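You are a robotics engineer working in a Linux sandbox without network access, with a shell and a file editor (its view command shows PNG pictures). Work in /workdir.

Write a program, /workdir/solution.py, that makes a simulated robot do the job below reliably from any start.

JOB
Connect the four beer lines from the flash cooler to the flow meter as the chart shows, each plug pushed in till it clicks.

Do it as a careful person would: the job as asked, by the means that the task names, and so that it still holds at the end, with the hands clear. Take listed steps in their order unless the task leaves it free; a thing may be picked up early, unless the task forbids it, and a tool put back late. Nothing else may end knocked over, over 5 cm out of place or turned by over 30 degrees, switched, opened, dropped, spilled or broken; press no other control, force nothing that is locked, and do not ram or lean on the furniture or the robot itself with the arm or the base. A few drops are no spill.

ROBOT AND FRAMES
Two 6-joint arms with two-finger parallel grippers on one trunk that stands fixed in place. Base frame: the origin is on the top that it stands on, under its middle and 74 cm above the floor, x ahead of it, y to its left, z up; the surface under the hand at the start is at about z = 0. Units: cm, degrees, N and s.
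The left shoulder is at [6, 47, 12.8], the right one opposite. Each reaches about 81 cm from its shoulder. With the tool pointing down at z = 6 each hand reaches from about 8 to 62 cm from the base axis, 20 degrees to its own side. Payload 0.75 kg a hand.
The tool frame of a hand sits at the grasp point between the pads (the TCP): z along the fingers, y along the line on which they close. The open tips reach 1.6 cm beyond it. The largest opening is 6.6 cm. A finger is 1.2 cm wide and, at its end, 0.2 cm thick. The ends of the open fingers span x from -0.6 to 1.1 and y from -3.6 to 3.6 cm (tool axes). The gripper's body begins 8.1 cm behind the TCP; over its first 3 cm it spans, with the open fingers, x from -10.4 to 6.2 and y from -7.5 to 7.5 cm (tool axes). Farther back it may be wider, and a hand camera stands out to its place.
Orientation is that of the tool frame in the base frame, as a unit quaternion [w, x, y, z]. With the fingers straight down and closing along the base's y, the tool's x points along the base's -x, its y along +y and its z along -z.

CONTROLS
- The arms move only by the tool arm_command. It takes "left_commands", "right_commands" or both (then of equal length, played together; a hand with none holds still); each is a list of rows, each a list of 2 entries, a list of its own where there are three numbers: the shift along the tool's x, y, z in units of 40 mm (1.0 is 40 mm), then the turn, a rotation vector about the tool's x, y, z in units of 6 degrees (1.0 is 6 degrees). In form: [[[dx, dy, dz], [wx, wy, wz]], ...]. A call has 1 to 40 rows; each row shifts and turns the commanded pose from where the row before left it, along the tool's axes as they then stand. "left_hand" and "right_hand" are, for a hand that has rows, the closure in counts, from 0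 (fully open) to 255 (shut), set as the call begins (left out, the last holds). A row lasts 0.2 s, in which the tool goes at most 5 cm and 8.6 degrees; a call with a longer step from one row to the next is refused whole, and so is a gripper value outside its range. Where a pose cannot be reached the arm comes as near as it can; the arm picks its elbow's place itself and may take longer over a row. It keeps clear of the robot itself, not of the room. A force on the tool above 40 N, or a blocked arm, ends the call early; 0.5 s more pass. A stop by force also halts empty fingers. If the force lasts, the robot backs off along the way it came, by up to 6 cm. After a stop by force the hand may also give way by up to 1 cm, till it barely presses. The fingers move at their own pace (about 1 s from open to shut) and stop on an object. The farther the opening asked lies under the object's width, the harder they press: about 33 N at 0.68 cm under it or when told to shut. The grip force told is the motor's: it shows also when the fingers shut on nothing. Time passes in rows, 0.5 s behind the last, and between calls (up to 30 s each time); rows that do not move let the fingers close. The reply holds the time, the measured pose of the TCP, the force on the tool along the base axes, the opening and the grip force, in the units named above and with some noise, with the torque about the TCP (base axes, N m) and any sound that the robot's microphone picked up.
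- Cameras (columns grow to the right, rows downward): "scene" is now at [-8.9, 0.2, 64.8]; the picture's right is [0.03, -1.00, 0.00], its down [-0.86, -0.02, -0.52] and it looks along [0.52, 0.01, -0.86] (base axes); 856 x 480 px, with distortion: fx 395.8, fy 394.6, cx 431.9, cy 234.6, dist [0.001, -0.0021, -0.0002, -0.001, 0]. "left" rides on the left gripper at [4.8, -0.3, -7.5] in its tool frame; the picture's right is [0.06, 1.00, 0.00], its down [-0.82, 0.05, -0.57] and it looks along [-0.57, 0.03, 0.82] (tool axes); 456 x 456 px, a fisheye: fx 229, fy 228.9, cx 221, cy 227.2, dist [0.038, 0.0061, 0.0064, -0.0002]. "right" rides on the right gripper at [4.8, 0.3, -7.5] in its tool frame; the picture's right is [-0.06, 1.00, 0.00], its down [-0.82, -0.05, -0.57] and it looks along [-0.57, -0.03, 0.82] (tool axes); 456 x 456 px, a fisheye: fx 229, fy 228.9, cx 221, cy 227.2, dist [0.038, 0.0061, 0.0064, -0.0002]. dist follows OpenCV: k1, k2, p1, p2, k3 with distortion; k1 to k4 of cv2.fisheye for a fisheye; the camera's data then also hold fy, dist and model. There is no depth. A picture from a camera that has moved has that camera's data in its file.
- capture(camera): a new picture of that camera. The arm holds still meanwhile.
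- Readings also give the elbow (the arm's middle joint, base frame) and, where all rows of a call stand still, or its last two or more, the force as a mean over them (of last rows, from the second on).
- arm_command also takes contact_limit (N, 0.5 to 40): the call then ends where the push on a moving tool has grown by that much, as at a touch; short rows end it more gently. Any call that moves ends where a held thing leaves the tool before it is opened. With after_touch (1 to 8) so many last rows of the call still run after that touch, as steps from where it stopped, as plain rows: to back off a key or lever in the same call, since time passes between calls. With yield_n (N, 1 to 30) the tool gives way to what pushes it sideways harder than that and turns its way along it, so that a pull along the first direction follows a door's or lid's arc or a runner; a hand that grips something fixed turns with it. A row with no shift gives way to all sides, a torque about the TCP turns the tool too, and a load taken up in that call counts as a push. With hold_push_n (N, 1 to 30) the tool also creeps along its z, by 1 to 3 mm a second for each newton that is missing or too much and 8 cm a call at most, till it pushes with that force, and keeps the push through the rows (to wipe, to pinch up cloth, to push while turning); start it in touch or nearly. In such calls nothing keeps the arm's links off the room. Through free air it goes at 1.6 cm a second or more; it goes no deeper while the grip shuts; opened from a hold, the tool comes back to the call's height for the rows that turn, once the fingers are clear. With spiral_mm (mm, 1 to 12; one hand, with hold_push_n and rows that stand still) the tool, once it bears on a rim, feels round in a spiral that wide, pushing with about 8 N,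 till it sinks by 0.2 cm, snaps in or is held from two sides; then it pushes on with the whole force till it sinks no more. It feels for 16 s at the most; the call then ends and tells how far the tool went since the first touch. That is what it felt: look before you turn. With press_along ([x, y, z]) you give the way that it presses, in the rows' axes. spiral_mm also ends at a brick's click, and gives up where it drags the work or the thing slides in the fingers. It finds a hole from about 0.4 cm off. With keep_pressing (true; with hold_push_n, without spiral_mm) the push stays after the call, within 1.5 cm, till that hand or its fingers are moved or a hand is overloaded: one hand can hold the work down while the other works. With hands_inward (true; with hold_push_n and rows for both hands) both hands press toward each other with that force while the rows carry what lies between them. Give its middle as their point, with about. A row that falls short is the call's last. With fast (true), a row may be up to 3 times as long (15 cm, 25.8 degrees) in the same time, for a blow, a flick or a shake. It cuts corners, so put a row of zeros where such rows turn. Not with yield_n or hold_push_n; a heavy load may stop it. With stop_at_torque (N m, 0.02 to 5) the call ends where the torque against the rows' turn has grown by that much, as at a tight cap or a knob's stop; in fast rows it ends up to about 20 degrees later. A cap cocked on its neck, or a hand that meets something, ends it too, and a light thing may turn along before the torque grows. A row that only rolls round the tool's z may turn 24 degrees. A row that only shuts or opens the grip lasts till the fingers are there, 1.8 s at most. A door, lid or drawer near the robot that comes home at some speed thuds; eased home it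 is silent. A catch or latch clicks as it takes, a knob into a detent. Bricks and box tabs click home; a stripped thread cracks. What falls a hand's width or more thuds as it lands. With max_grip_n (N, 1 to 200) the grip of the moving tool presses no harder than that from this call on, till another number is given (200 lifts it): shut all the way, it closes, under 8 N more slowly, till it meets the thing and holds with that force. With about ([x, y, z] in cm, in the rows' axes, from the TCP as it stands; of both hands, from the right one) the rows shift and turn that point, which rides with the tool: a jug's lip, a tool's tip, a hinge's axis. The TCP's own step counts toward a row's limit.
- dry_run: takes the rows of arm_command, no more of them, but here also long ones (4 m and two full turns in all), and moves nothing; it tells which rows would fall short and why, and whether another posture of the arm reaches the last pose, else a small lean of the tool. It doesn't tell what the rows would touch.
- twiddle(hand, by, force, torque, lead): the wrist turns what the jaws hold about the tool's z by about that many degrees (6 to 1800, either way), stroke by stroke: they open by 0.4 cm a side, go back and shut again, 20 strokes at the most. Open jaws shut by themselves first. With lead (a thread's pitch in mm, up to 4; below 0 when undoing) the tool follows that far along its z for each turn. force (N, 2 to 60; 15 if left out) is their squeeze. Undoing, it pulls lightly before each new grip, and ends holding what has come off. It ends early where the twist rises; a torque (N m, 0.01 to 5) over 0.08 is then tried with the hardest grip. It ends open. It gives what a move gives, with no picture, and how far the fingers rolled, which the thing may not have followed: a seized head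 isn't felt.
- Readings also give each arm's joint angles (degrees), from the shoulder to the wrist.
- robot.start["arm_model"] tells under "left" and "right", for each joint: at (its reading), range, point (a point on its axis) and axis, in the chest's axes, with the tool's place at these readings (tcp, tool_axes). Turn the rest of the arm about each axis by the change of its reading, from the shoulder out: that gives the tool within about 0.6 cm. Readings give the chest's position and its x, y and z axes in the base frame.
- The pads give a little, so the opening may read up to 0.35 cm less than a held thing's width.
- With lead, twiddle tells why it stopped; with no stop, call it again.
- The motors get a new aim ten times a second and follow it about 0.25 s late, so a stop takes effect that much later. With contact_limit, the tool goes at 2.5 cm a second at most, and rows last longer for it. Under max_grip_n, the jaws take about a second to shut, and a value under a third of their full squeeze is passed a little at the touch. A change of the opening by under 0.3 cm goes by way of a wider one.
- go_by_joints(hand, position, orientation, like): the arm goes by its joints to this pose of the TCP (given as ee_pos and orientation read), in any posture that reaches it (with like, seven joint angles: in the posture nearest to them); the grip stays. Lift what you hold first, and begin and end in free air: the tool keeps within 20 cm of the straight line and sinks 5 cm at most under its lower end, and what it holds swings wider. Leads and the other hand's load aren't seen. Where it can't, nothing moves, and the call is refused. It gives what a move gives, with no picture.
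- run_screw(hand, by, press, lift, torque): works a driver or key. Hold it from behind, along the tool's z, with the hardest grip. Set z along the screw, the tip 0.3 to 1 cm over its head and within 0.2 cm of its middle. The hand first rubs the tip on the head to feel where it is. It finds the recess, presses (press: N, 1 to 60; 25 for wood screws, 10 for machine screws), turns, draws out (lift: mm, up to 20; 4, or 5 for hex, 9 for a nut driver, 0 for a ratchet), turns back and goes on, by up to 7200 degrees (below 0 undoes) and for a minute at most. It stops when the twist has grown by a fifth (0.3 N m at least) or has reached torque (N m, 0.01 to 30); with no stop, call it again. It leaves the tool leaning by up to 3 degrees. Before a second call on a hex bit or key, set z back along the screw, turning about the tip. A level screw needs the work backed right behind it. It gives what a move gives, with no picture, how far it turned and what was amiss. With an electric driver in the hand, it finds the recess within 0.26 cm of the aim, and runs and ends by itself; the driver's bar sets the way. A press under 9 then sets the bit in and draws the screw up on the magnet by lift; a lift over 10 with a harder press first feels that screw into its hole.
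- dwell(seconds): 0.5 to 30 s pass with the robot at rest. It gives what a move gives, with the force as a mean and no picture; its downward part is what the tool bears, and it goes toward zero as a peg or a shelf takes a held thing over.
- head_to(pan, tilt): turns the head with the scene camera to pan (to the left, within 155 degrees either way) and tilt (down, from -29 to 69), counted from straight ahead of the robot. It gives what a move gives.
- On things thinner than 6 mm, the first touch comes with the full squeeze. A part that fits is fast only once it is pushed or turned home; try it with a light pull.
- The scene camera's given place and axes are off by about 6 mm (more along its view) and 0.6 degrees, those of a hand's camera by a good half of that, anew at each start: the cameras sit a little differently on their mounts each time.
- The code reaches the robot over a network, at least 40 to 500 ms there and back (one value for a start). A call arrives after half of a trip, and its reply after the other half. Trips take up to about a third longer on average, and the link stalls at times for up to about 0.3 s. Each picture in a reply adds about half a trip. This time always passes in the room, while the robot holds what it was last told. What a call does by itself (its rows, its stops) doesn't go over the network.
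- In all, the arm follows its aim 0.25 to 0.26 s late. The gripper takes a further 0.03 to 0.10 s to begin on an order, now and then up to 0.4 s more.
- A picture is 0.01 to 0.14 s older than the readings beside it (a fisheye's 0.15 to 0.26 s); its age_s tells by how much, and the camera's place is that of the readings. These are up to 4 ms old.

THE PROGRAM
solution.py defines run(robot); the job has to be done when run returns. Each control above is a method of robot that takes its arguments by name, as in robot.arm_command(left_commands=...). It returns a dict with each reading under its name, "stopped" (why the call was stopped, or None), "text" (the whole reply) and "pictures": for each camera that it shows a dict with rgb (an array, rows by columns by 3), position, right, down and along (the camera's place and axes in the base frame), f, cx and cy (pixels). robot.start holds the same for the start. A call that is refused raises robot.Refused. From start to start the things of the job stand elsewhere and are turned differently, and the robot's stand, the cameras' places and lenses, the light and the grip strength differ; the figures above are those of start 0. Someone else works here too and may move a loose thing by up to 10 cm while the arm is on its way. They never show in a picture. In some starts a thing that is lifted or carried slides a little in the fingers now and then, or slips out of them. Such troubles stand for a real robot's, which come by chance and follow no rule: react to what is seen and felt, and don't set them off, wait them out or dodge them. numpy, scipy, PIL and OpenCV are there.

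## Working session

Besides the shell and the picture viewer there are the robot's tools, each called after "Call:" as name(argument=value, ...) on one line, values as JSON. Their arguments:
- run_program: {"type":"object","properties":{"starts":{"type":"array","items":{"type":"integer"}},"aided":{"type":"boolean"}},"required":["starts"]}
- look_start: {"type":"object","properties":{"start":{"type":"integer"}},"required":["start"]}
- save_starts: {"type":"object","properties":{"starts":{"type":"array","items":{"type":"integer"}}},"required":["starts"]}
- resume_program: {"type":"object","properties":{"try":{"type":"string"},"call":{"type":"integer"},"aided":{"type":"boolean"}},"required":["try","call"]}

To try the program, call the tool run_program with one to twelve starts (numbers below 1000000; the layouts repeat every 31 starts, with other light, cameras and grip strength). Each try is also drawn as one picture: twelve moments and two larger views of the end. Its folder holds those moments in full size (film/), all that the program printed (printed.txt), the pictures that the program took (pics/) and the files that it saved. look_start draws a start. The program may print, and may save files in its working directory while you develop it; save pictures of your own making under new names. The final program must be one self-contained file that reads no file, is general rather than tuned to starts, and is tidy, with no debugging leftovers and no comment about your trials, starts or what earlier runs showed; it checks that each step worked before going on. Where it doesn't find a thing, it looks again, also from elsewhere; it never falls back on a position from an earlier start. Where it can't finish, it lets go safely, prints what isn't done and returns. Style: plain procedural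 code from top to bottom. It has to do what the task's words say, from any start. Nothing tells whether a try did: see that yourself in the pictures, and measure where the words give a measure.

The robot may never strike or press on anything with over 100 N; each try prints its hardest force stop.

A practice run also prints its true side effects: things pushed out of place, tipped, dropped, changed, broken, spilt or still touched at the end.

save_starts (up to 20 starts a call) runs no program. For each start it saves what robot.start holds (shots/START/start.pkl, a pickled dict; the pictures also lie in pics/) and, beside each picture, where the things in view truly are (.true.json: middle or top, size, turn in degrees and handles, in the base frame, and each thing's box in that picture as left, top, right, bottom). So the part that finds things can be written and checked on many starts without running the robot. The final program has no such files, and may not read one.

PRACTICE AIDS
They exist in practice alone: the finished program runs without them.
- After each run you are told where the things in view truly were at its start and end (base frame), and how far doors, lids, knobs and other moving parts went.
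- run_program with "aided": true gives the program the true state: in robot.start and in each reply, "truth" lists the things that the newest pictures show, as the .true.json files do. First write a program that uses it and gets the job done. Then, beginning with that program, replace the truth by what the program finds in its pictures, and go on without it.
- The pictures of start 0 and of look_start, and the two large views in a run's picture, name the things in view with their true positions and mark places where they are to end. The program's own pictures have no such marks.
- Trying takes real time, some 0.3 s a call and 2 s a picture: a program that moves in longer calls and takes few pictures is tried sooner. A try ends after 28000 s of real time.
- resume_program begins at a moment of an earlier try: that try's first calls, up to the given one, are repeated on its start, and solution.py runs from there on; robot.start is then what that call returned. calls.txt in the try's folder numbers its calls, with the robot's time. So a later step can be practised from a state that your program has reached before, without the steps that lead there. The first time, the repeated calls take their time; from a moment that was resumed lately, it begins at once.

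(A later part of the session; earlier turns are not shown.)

View /workdir/dev/m0.png

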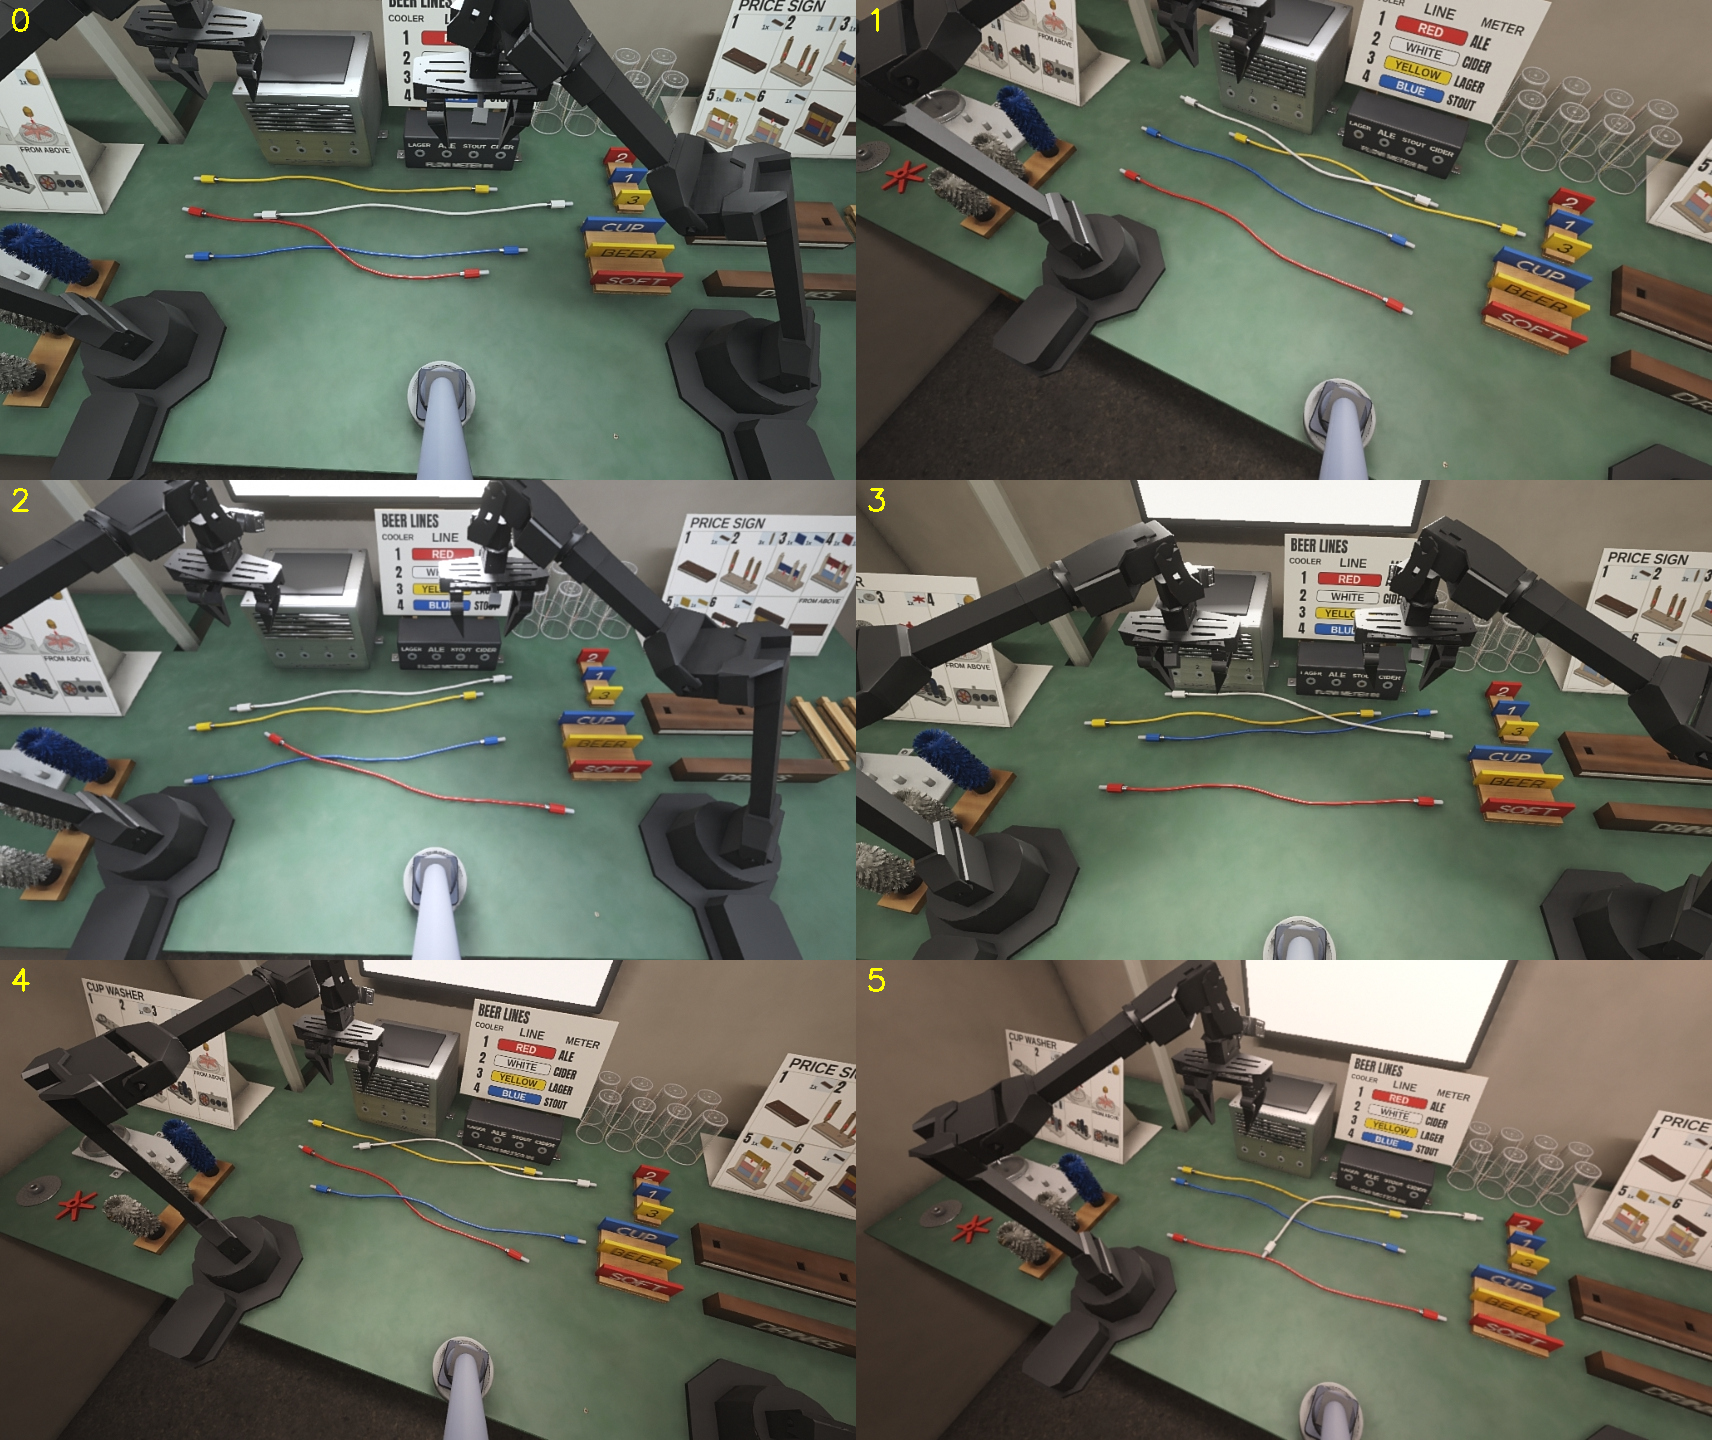

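View /workdir/dev/m1.png

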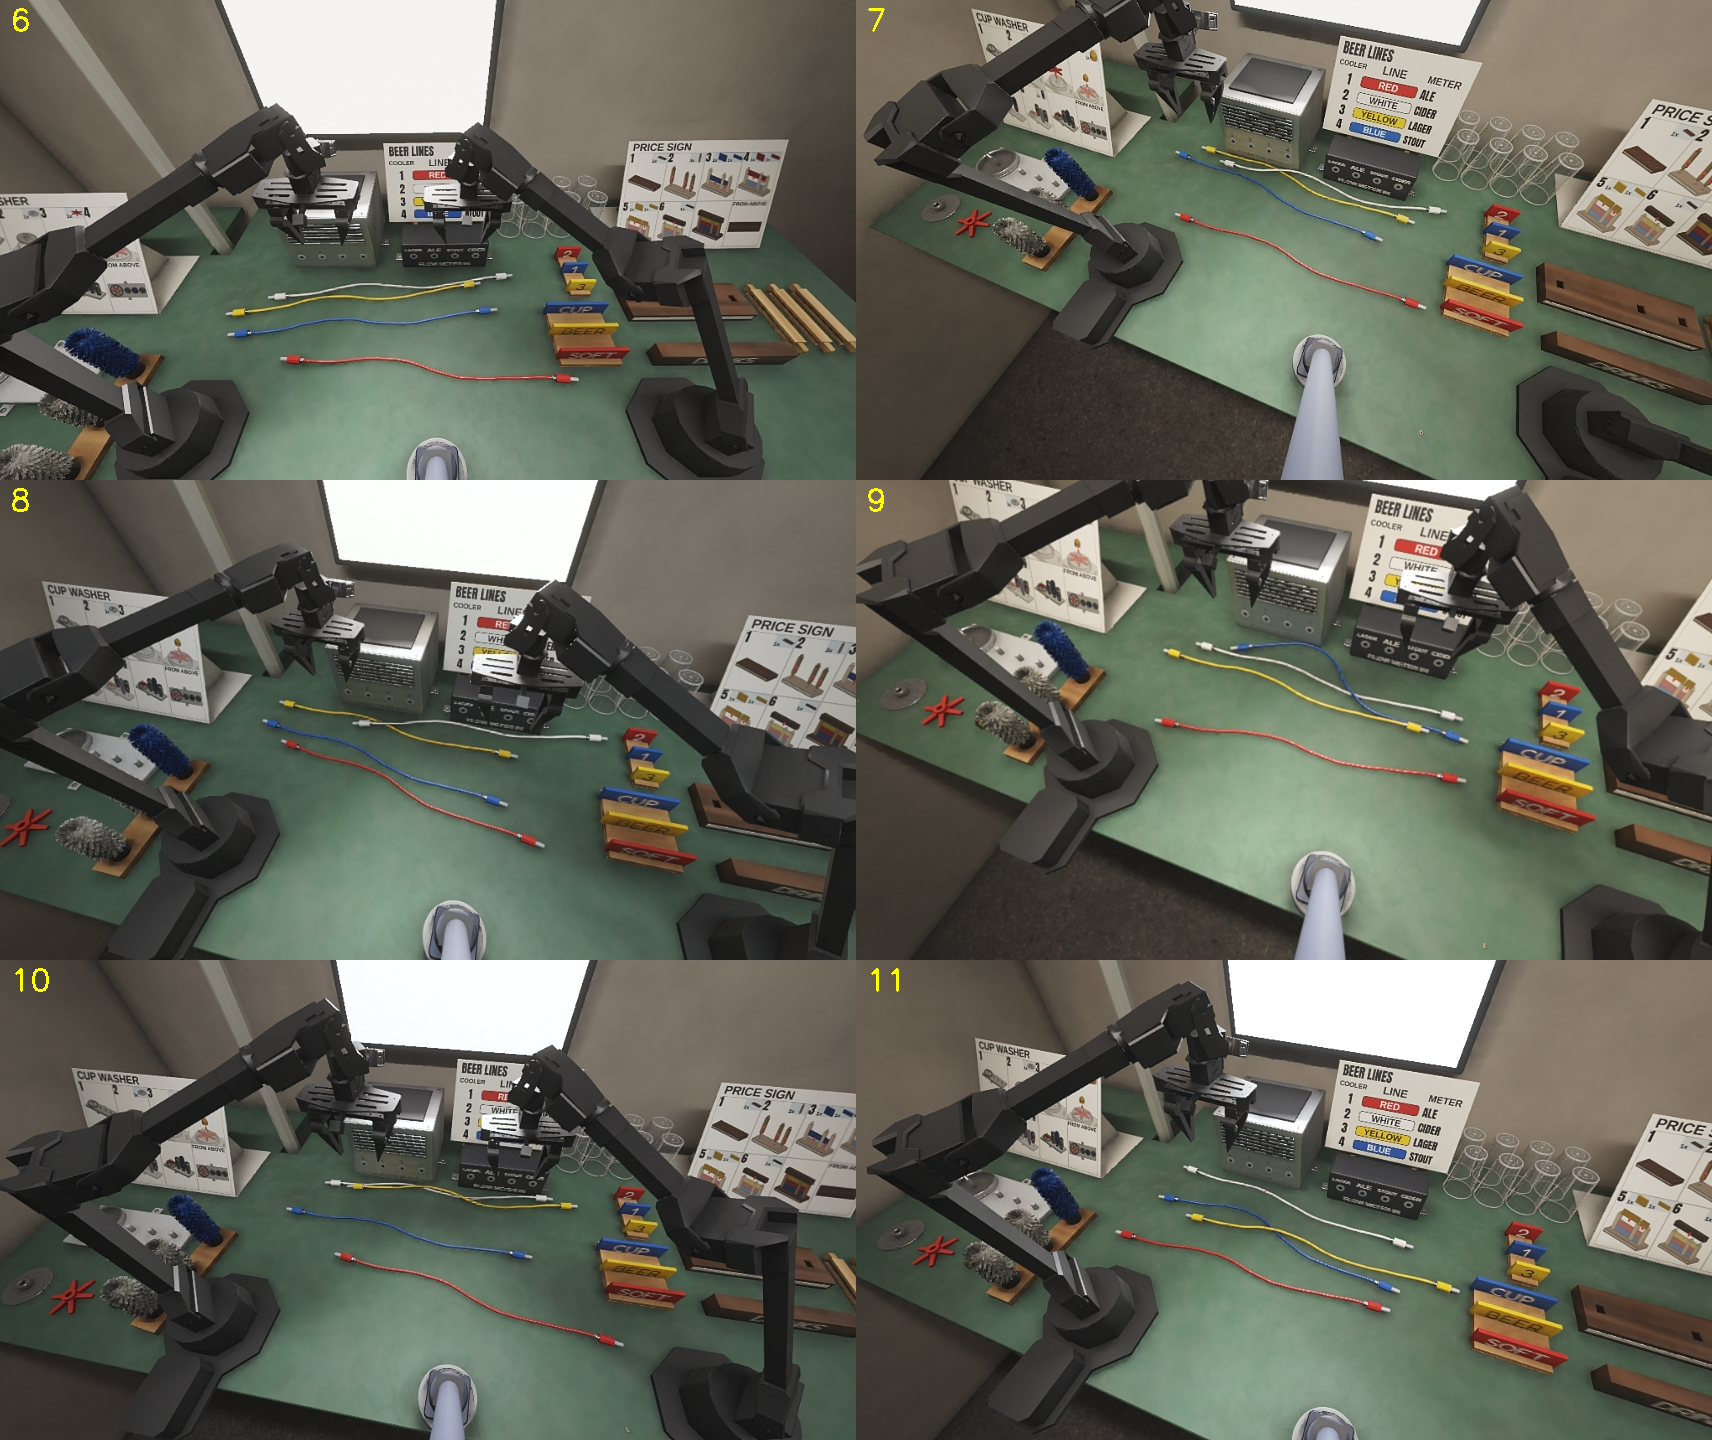

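View /workdir/dev/m2.png

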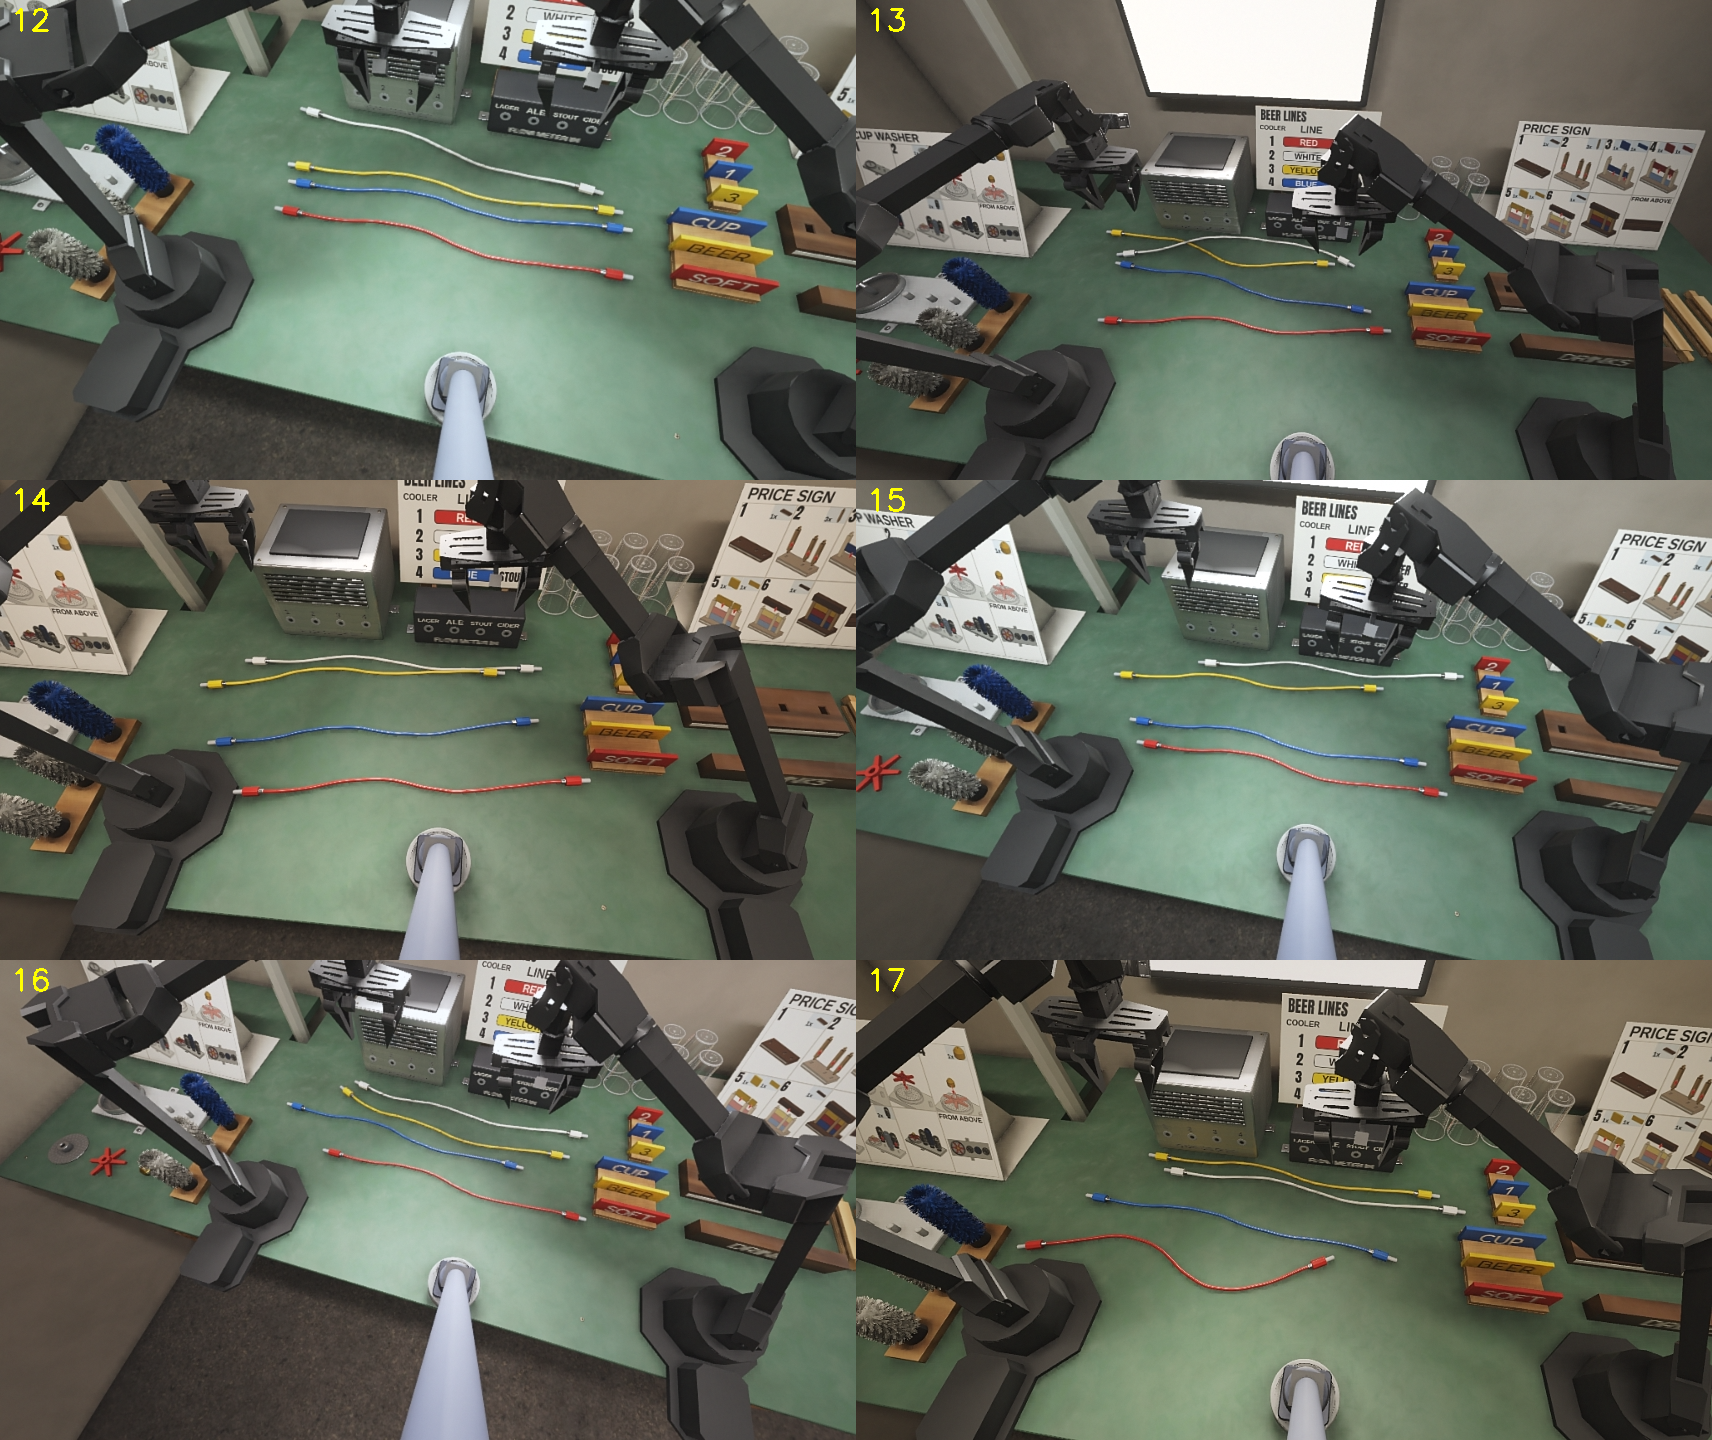

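View /workdir/dev/m3.png

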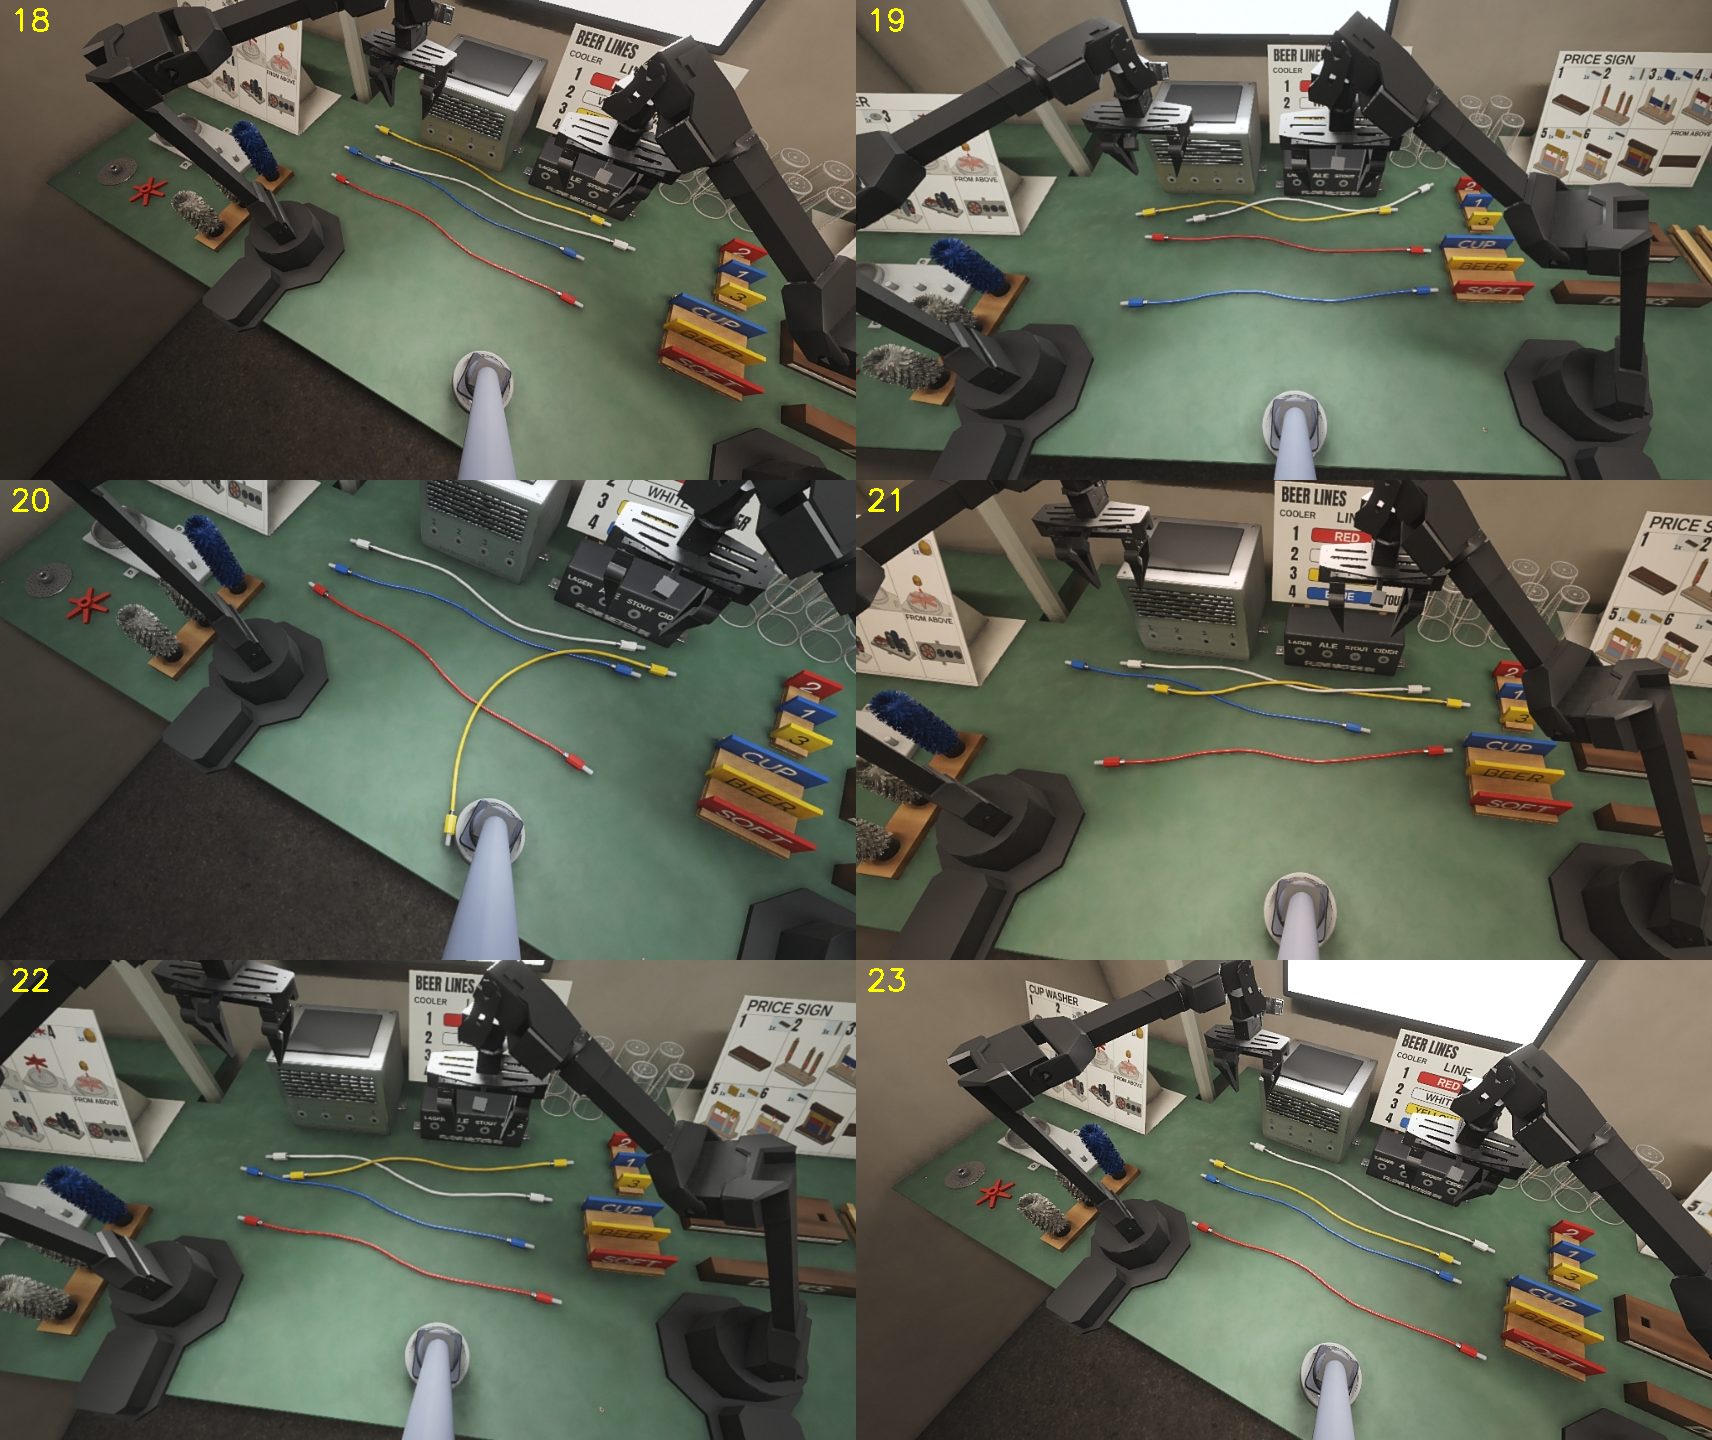

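View /workdir/dev/m4.png

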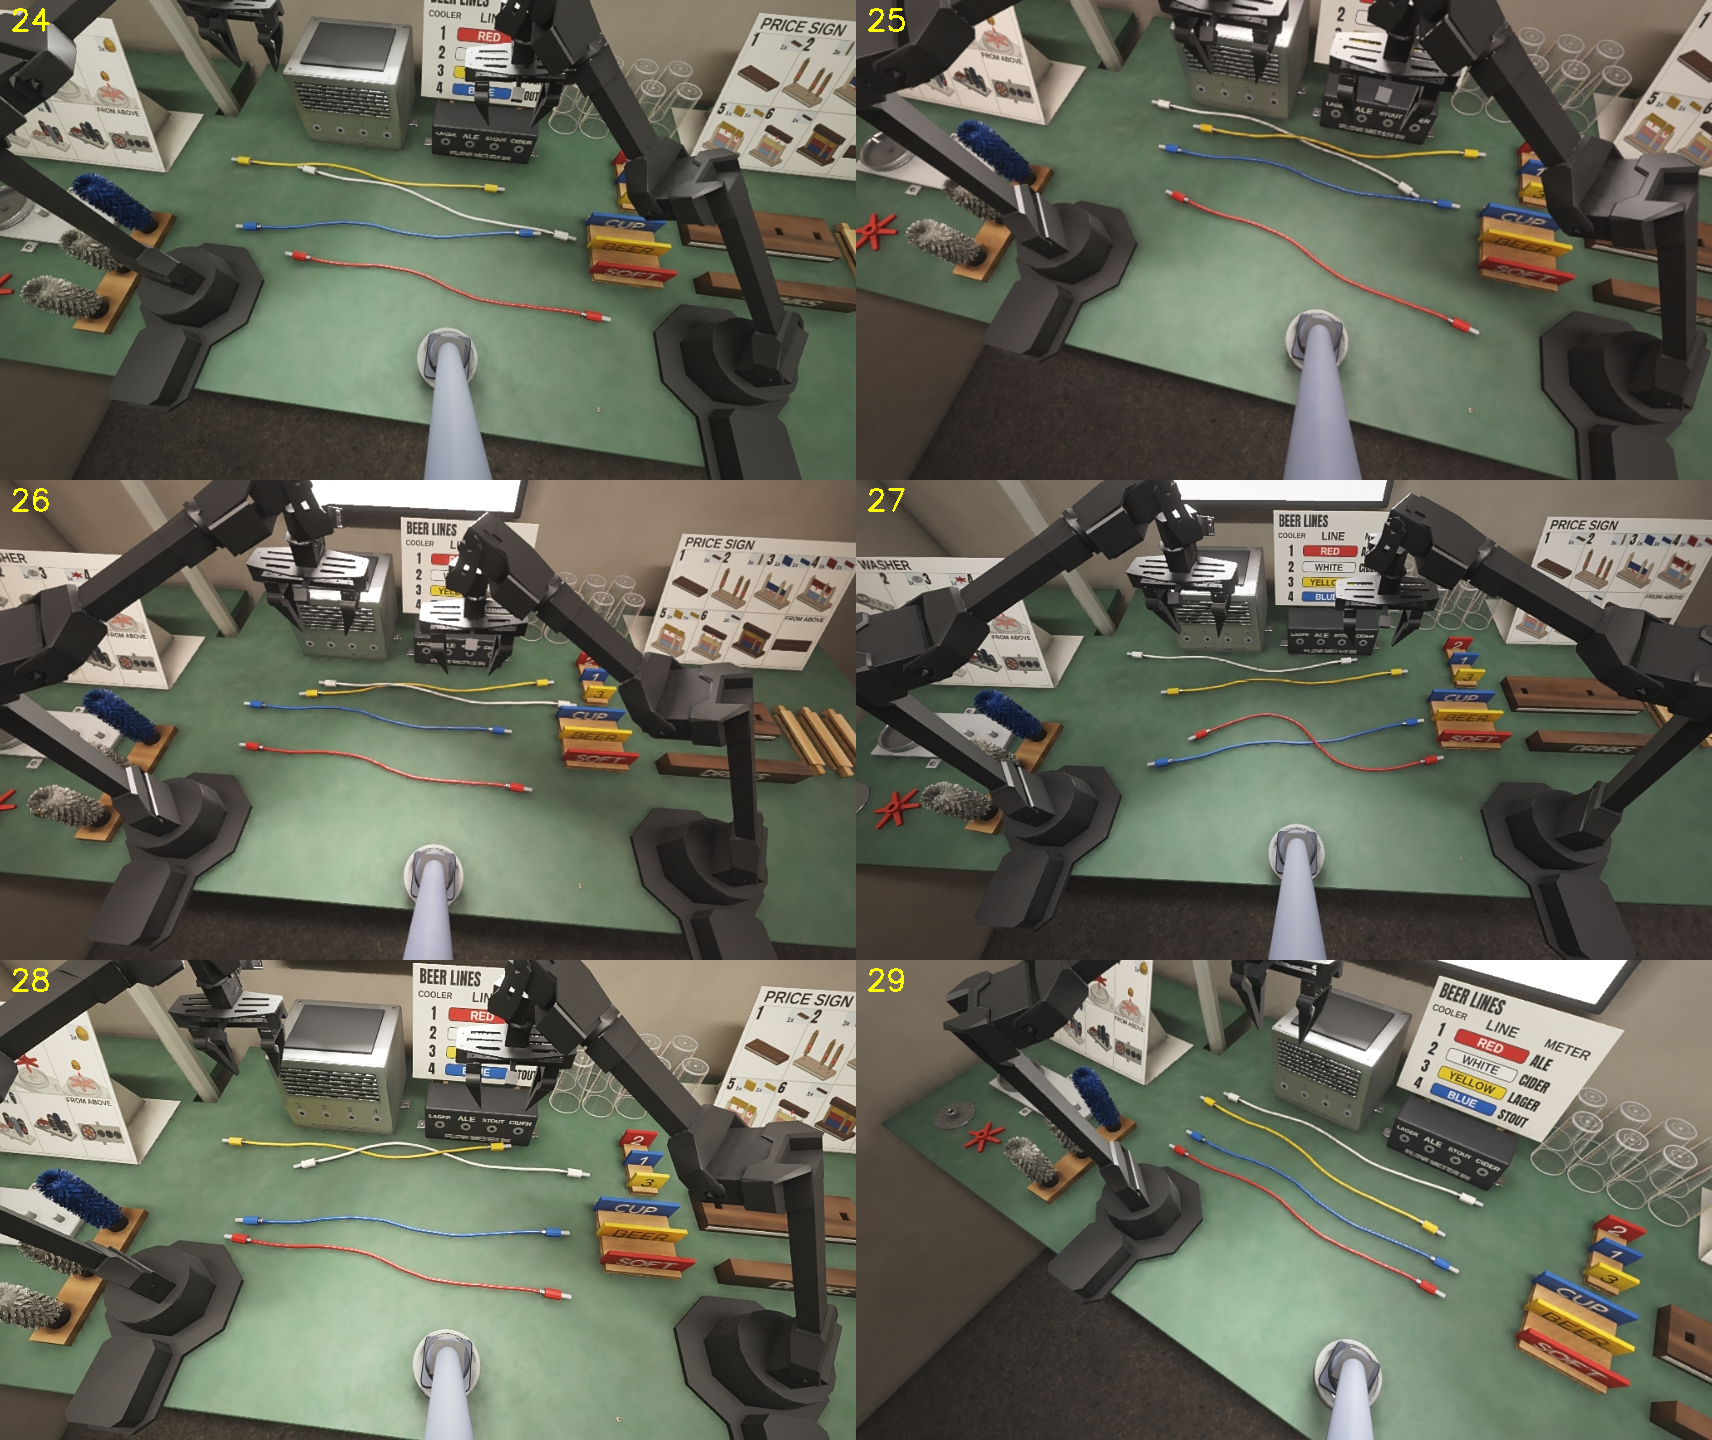

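```bash
cd /workdir; cat > dev/geo.py <<'E'
import pickle, numpy as np, cv2, json
def ray(p,uv):
    uv=np.array(uv,float).reshape(-1,1,2)
    K=np.array([[p['f'],0,p['cx']],[0,p['fy'],p['cy']],[0,0,1]])
    d=np.array(p['dist'],float)
    n=(cv2.fisheye.undistortPoints(uv,K,d) if p['model']=='fisheye' else cv2.undistortPoints(uv,K,d)).reshape(-1,2)
    R=np.array([p['right'],p['down'],p['along']]).T
    return (R@np.c_[n,np.ones(len(n))].T).T
def onz(p,uv,z):
    r=ray(p,uv); o=np.array(p['position']); return o+r*((z-o[2])/r[:,2])[:,None]
if __name__=='__main__':
    s=pickle.load(open('shots/0/start.pkl','rb')); p=s['pictures']['scene']
    print(onz(p,[(266,162),(372,165),(406,168),(520,168)],0))
    im=p['rgb'][20:190,220:540,::-1]
    cv2.imwrite('dev/a.png',cv2.resize(im,None,fx=4,fy=4,interpolation=cv2.INTER_CUBIC))
    import glob
    for i in range(31):
        try: t=json.load(open(f'shots/{i}/pics/000_scene.true.json'))
        except: continue
        print(i,' '.join(f"{x['name'][0]}({x['centre'][0]:.0f},{x['centre'][1]:.0f},{x['centre'][2]:.1f})" for x in t['things'] if 'plug' in x['name']), [x['centre'][:2] for x in t['things'] if x['name']=='yellow name slat'], [x['yaw'] for x in t['things'] if x['name']=='yellow name slat'])
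E
python3 dev/geo.py
```

```text
[[ 47.59183739  37.44853909   0.        ]
 [ 47.39808933  14.59347447   0.        ]
 [ 46.76762458   7.26801295   0.        ]
 [ 47.45473225 -17.02573508   0.        ]]
0 y(42,51,0.8) y(41,-8,0.8) r(33,50,0.8) r(22,-5,0.8) b(23,46,0.8) b(27,-13,0.8) w(33,35,0.8) w(38,-23,0.8) [[26.0, -33.0]] [-90.0]
1 y(44,40,0.8) y(44,-18,0.8) r(25,55,0.8) r(21,-3,0.8) b(37,58,0.8) b(33,0,0.8) w(49,56,0.8) w(44,-1,0.8) [[31.0, -23.0]] [-90.0]
3 y(40,45,0.8) y(47,-12,0.8) r(25,36,0.8) r(27,-22,0.8) b(37,33,0.8) b(48,-24,0.8) w(49,31,0.8) w(42,-26,0.8) [[31.0, -38.0]] [-90.0]
4 y(46,54,0.8) y(48,-5,0.8) r(37,51,0.8) r(24,-5,0.8) b(27,42,0.8) b(32,-16,0.8) w(43,38,0.8) w(48,-18,0.8) [[31.0, -28.0]] [-90.0]
5 y(42,55,0.8) y(47,-3,0.8) r(22,44,0.8) r(24,-14,0.8) b(37,54,0.8) b(37,-4,0.8) w(26,23,0.9) w(53,-21,0.8) [[31.0, -28.0]] [-90.0]
7 y(45,48,0.8) y(40,-10,0.8) r(21,43,0.8) r(19,-16,0.8) b(40,55,0.8) b(33,-3,0.8) w(42,41,0.8) w(46,-17,0.8) [] []
8 y(43,52,0.8) y(39,-6,0.8) r(31,45,0.8) r(19,-12,0.8) b(36,53,0.8) b(26,-5,0.8) w(40,30,0.8) w(48,-27,0.8) [[26.0, -33.0]] [-90.0]
9 y(37,49,0.8) y(36,-10,0.8) r(19,40,0.8) r(27,-18,0.8) b(44,34,0.8) b(36,-17,0.8) w(42,42,0.8) w(41,-16,0.8) [[31.0, -33.0]] [-90.0]
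10 y(46,32,0.8) y(49,-26,0.8) r(24,28,0.8) r(15,-30,0.8) b(36,45,0.8) b(32,-13,0.8) w(47,39,0.8) w(51,-19,0.8) [[31.0, -38.0]] [-90.0]
11 y(34,42,0.8) y(35,-16,0.8) r(24,55,0.8) r(26,-4,0.8) b(37,52,0.8) b(31,-5,0.8) w(49,52,0.8) w(43,-6,0.8) [[31.0, -28.0]] [-90.0]
12 y(34,38,0.8) y(37,-21,0.8) r(24,36,0.8) r(24,-22,0.8) b(30,36,0.8) b(33,-22,0.8) w(48,41,0.8) w(41,-17,0.8) [[31.0, -38.0]] [-90.0]
13 y(48,55,0.8) y(43,-2,0.8) r(22,44,0.8) r(26,-14,0.8) b(38,48,0.8) b(31,-10,0.8) w(41,49,0.8) w(44,-7,0.8) [[31.0, -28.0]] [-90.0]
15 y(33,48,0.8) y(39,-10,0.8) r(16,36,0.8) r(16,-23,0.8) b(21,40,0.8) b(22,-19,0.8) w(40,30,0.8) w(46,-28,0.8) [[26.0, -33.0]] [-90.0]
16 y(42,40,0.8) y(37,-17,0.8) r(23,36,0.8) r(22,-22,0.8) b(34,51,0.8) b(31,-7,0.8) w(46,37,0.8) w(45,-21,0.8) [[31.0, -33.0]] [-90.0]
17 y(43,38,0.8) y(41,-21,0.8) r(18,54,0.8) r(23,-0,0.8) b(31,46,0.8) b(26,-12,0.8) w(40,33,0.8) w(38,-26,0.8) [[26.0, -33.0]] [-90.0]
18 y(45,50,0.8) y(44,-9,0.8) r(26,49,0.8) r(23,-9,0.8) b(35,52,0.8) b(33,-6,0.8) w(36,43,0.8) w(40,-15,0.8) [[26.0, -33.0]] [-90.0]
19 y(45,36,0.8) y(47,-21,0.8) r(37,32,0.8) r(36,-26,0.8) b(21,32,0.8) b(26,-26,0.8) w(43,24,0.8) w(55,-31,0.8) [[31.0, -38.0]] [-90.0]
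20 y(-2,6,0.8) y(41,-14,0.8) r(26,50,0.8) r(17,-8,0.8) b(32,50,0.8) b(38,-9,0.8) w(40,50,0.8) w(43,-8,0.8) [[26.0, -33.0]] [-90.0]
22 y(33,34,0.8) y(43,-23,0.8) r(21,40,0.8) r(12,-18,0.8) b(33,44,0.8) b(22,-14,0.8) w(37,40,0.8) w(33,-18,0.8) [[26.0, -33.0]] [-90.0]
23 y(32,44,0.8) y(32,-14,0.8) r(15,37,0.8) r(15,-21,0.8) b(27,43,0.8) b(28,-15,0.8) w(42,38,0.8) w(38,-20,0.8) [[26.0, -33.0]] [-90.0]
25 y(40,33,0.8) y(46,-24,0.8) r(22,33,0.8) r(9,-24,0.8) b(33,39,0.8) b(32,-20,0.8) w(44,45,0.8) w(34,-12,0.8) [[26.0, -33.0]] [-90.0]
26 y(39,33,0.8) y(47,-24,0.8) r(23,42,0.8) r(18,-16,0.8) b(34,45,0.8) b(32,-13,0.8) w(42,29,0.8) w(41,-29,0.8) [[31.0, -33.0]] [-90.0]
27 y(37,33,0.8) y(46,-25,0.8) r(25,23,0.8) r(21,-29,0.8) b(18,30,0.8) b(30,-26,0.8) w(49,46,0.8) w(49,-12,0.8) [[31.0, -38.0]] [-90.0]
29 y(36,56,0.8) y(32,-2,0.8) r(21,52,0.8) r(21,-6,0.8) b(26,52,0.8) b(26,-7,0.8) w(41,52,0.8) w(42,-6,0.8) [] []
30 y(42,40,0.8) y(41,-19,0.8) r(39,55,0.8) r(27,-2,0.8) b(32,44,0.8) b(22,-14,0.8) w(45,35,0.8) w(47,-24,0.8) [[31.0, -28.0]] [-90.0]
```

View /workdir/dev/a.png

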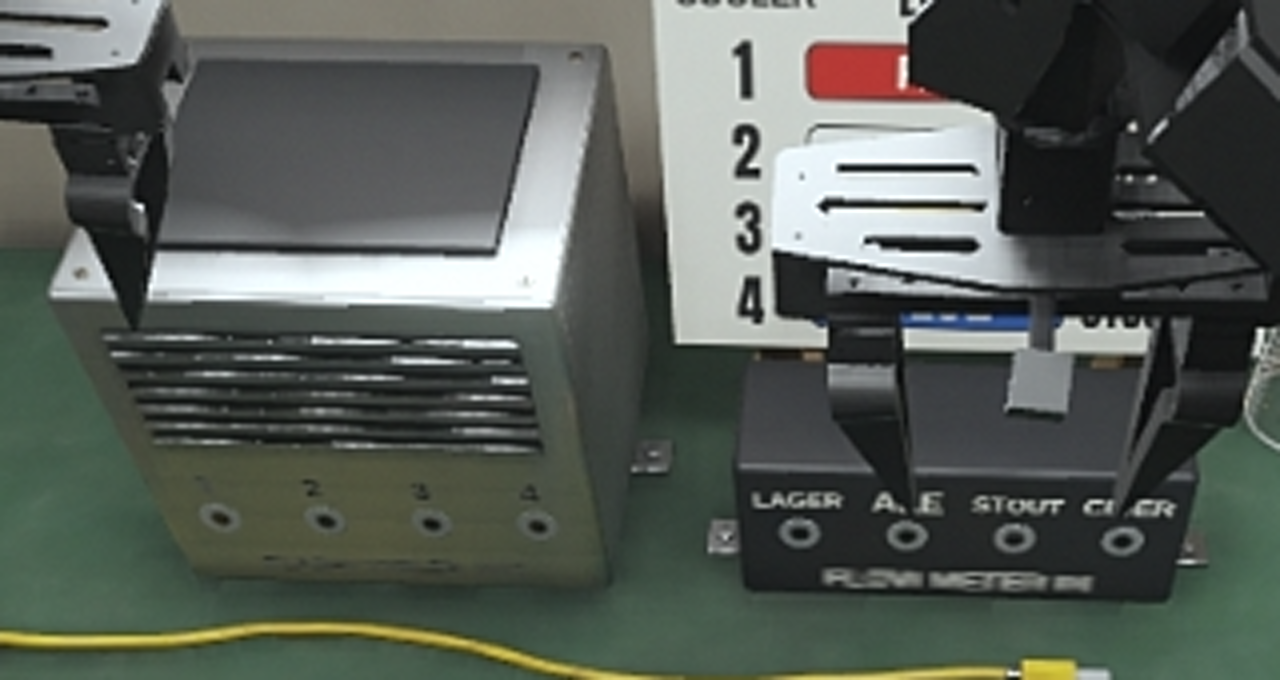

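```bash
cd /workdir; cat > solution.py <<'E'
import numpy as np, pickle
from scipy.spatial.transform import Rotation as Rot

def pose(r,h):
    q=r[h+'_orientation']
    return np.array(r[h+'_ee_pos'],float), Rot.from_quat([q[1],q[2],q[3],q[0]]).as_matrix()
def tool_axes(yaw,pitch):
    return (Rot.from_euler('z',yaw,degrees=True)*Rot.from_euler('y',180-pitch,degrees=True)).as_matrix()
def rows_to(p0,R0,p1,R1,step=3.0,turn=6.0):
    w=Rot.from_matrix(R0.T@R1).as_rotvec()
    n=int(max(1,np.ceil(np.linalg.norm(p1-p0)/step),np.ceil(np.degrees(np.linalg.norm(w))/turn)))
    out=[]
    for i in range(n):
        R=R0@Rot.from_rotvec(w*i/n).as_matrix()
        out.append([list(R.T@(p1-p0)/n/4),list(np.degrees(w)/n/6)])
    return out
LOG=[]
def show(tag,r,h):
    p,R=pose(r,h)
    print(tag,r['clock'],p,np.round(R[:,2],3),r[h+'_contact_force'],r[h+'_width'],r[h+'_joint angles'],r['stopped'],list(r.get('pictures',{})))
    LOG.append((tag,r))
def run(robot):
    s=robot.start
    cmd={h:pose(s,h) for h in ('left','right')}
    def go(h,p,R,**k):
        p=np.array(p,float)
        r=robot.arm_command(**{h+'_commands':rows_to(*cmd[h],p,R)},**k)
        cmd[h]=(p,R); show('go '+h+str(p),r,h); return r
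    Z=[[0,0,0],[0,0,0]]
    r=go('left',[25,47,30],tool_axes(0,0)); print(r['text'])
    go('right',[25,-40,30],tool_axes(0,0))
    r=robot.head_to(pan=10,tilt=50); print(r.keys())
    r=robot.capture(camera='scene'); print(r.keys(),r['text']); LOG.append(('scene',r))
    for h,y in (('left',26),('right',-5)):
        go(h,[30,y,20],tool_axes(0,35))
        for p in ([30,y,10],[36,y,7],[41,y,6],[41,y+5,6],[41,y-5,6]):
            go(h,p,tool_axes(0,35))
            r=robot.capture(camera=h); show('cap',r,h)
        for i in range(3):
            r=robot.arm_command(**{h+'_commands':[Z]}); show('zero',r,h)
        for i in range(6):
            go(h,cmd[h][0]+[0,0,0.2],cmd[h][1])
        for i in range(6):
            go(h,cmd[h][0]+[0,0.2,0],cmd[h][1])
        go(h,[30,y,20],tool_axes(0,35))
    print(r.get('truth'))
    pickle.dump(LOG,open('log.pkl','wb'))
E
```

```text
(no output)
```

Call:
run_program(starts=[0], aided=true)

```text
start 0: the program crashed; ended at 12 s after 7 calls; force stops 0; side effects: none; picture: runs/004_start0/film.png
truly, at the start (base frame, cm): yellow beer line middle [41.5, 21.5, 0.4]; yellow line plug middle [41.6, 50.6, 0.8], turned 12.0 degrees; yellow line plug middle [41.0, -7.7, 0.8], turned 10.0 degrees; red beer line middle [26.6, 22.4, 0.5]; red line plug middle [33.3, 50.2, 0.8], turned -176.0 degrees; red line plug middle [21.7, -5.4, 0.8], turned -177.0 degrees; blue beer line middle [25.4, 16.5, 0.4]; blue line plug middle [23.3, 45.6, 0.8], turned 24.0 degrees; blue line plug middle [26.7, -12.7, 0.8], turned 31.0 degrees; white beer line middle [35.6, 6.4, 0.4]; white line plug middle [33.0, 35.4, 0.8], turned 32.0 degrees; white line plug middle [37.7, -22.7, 0.8], turned 23.0 degrees; yellow name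 slat middle [26.0, -33.0, 2.9], turned -90.0 degrees; blue name slat middle [31.5, -33.0, 2.9], turned -90.0 degrees; red name slat middle [20.5, -33.0, 2.9], turned -90.0 degrees; name slat rest middle [26.0, -33.0, 0.8], turned -90.0 degrees
truly, at the end (base frame, cm): yellow beer line middle [41.5, 21.5, 0.4]; yellow line plug middle [41.6, 50.6, 0.8], turned 12.0 degrees; yellow line plug middle [41.0, -7.7, 0.8], turned 10.0 degrees; red beer line middle [26.6, 22.4, 0.5]; red line plug middle [33.3, 50.2, 0.8], turned -176.0 degrees; red line plug middle [21.7, -5.4, 0.8], turned -177.0 degrees; blue beer line middle [25.4, 16.5, 0.4]; blue line plug middle [23.3, 45.6, 0.8], turned 24.0 degrees; blue line plug middle [26.7, -12.7, 0.8], turned 31.0 degrees; white beer line middle [35.6, 6.4, 0.4]; white line plug middle [33.0, 35.4, 0.8], turned 32.0 degrees; white line plug middle [37.7, -22.7, 0.8], turned 23.0 degrees; yellow name slat middle [26.0, -33.0, 2.9], turned -90.0 degrees; red name slat middle [20.5, -33.0, 2.9], turned -90.0 degrees; blue name slat middle [31.5, -33.0, 2.9], turned -90.0 degrees; name slat rest middle [26.0, -33.0, 0.8], turned -90.0 degrees
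go left[25. 47. 30.] 2.1 [25.13 46.78 30.1 ] [ 0.004 -0.004 -1.   ] [1.6, -0.7, 1.7] 6.59 [0.4, -29.9, 0.0, 103.8, 0.3, 105.9, 0.7] None []
clock: 2.1
left_ee_pos: [25.13, 46.78, 30.1]
left_orientation: [0.002, -0.003, 1.0, -0.002]
left_contact_force: [1.6, -0.7, 1.7]
left_moment: [0.03, -0.02, 0.03]
left_width: 6.59
left_grasp_force: 0.1
left_joint angles: [0.4, -29.9, 0.0, 103.8, 0.3, 105.9, 0.7]
left_elbow: [-3.9, 47.23, 41.71]
right_ee_pos: [28.55, -4.02, 28.22]
right_orientation: [-0.008, -0.004, 1.0, -0.012]
right_contact_force: [-0.4, -1.5, -1.0]
right_moment: [0.04, 0.0, 0.0]
right_width: 6.58
right_grasp_force: 0.0
right_joint angles: [62.3, 40.8, 0.0, 15.7, 0.2, 125.2, 61.8]
right_elbow: [17.29, -25.5, 31.65]
left joints allow a turn about the tool's z of: [170.0, -170.0]
chest position: [0.01, -0.01, 12.8]
chest axes: [[1.0, 0.0, 0.0], [0.0, 1.0, 0.0], [0.0, 0.0, 1.0]]
head pan, tilt: [1.6, 58.8]
go right[ 25. -40.  30.] 5.5 [ 24.92 -40.24  29.79] [ 0.002  0.016 -1.   ] [1.4, 1.1, 2.3] 6.58 [18.9, -28.4, 0.0, 103.4, 0.8, 104.7, 19.3] None []
dict_keys(['stopped', 'text', 'clock', 'left_ee_pos', 'left_orientation', 'left_contact_force', 'left_moment', 'left_width', 'left_grasp_force', 'left_joint angles', 'left_elbow', 'right_ee_pos', 'right_orientation', 'right_contact_force', 'right_moment', 'right_width', 'right_grasp_force', 'right_joint angles', 'right_elbow', 'chest position', 'chest axes', 'head pan, tilt', 'truth', 'pictures'])
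dict_keys(['stopped', 'text', 'taken', 'truth', 'pictures']) taken
go left[30. 26. 20.] 9.6 [30.15 26.06 20.28] [ 0.578 -0.005 -0.816] [0.8, -0.2, 1.7] 6.59 [58.8, -20.6, 0.0, 122.9, -33.8, 61.9, 71.0] None []
go left[30. 26. 10.] 11.2 [30.21 25.98 10.42] [ 0.583 -0.005 -0.813] [-0.3, -0.2, 2.0] 6.59 [59.0, -12.2, 0.0, 136.1, -44.5, 45.0, 88.3] None []
Traceback (most recent call last):
  File "solution.py", line 38, in run
    r=robot.capture(camera=h); show('cap',r,h)
                               ~~~~^^^^^^^^^^^
  File "solution.py", line 19, in show
    p,R=pose(r,h)
        ~~~~^^^^^
  File "solution.py", line 5, in pose
    q=r[h+'_orientation']
      ~^^^^^^^^^^^^^^^^^^
KeyError: 'left_orientation'
```

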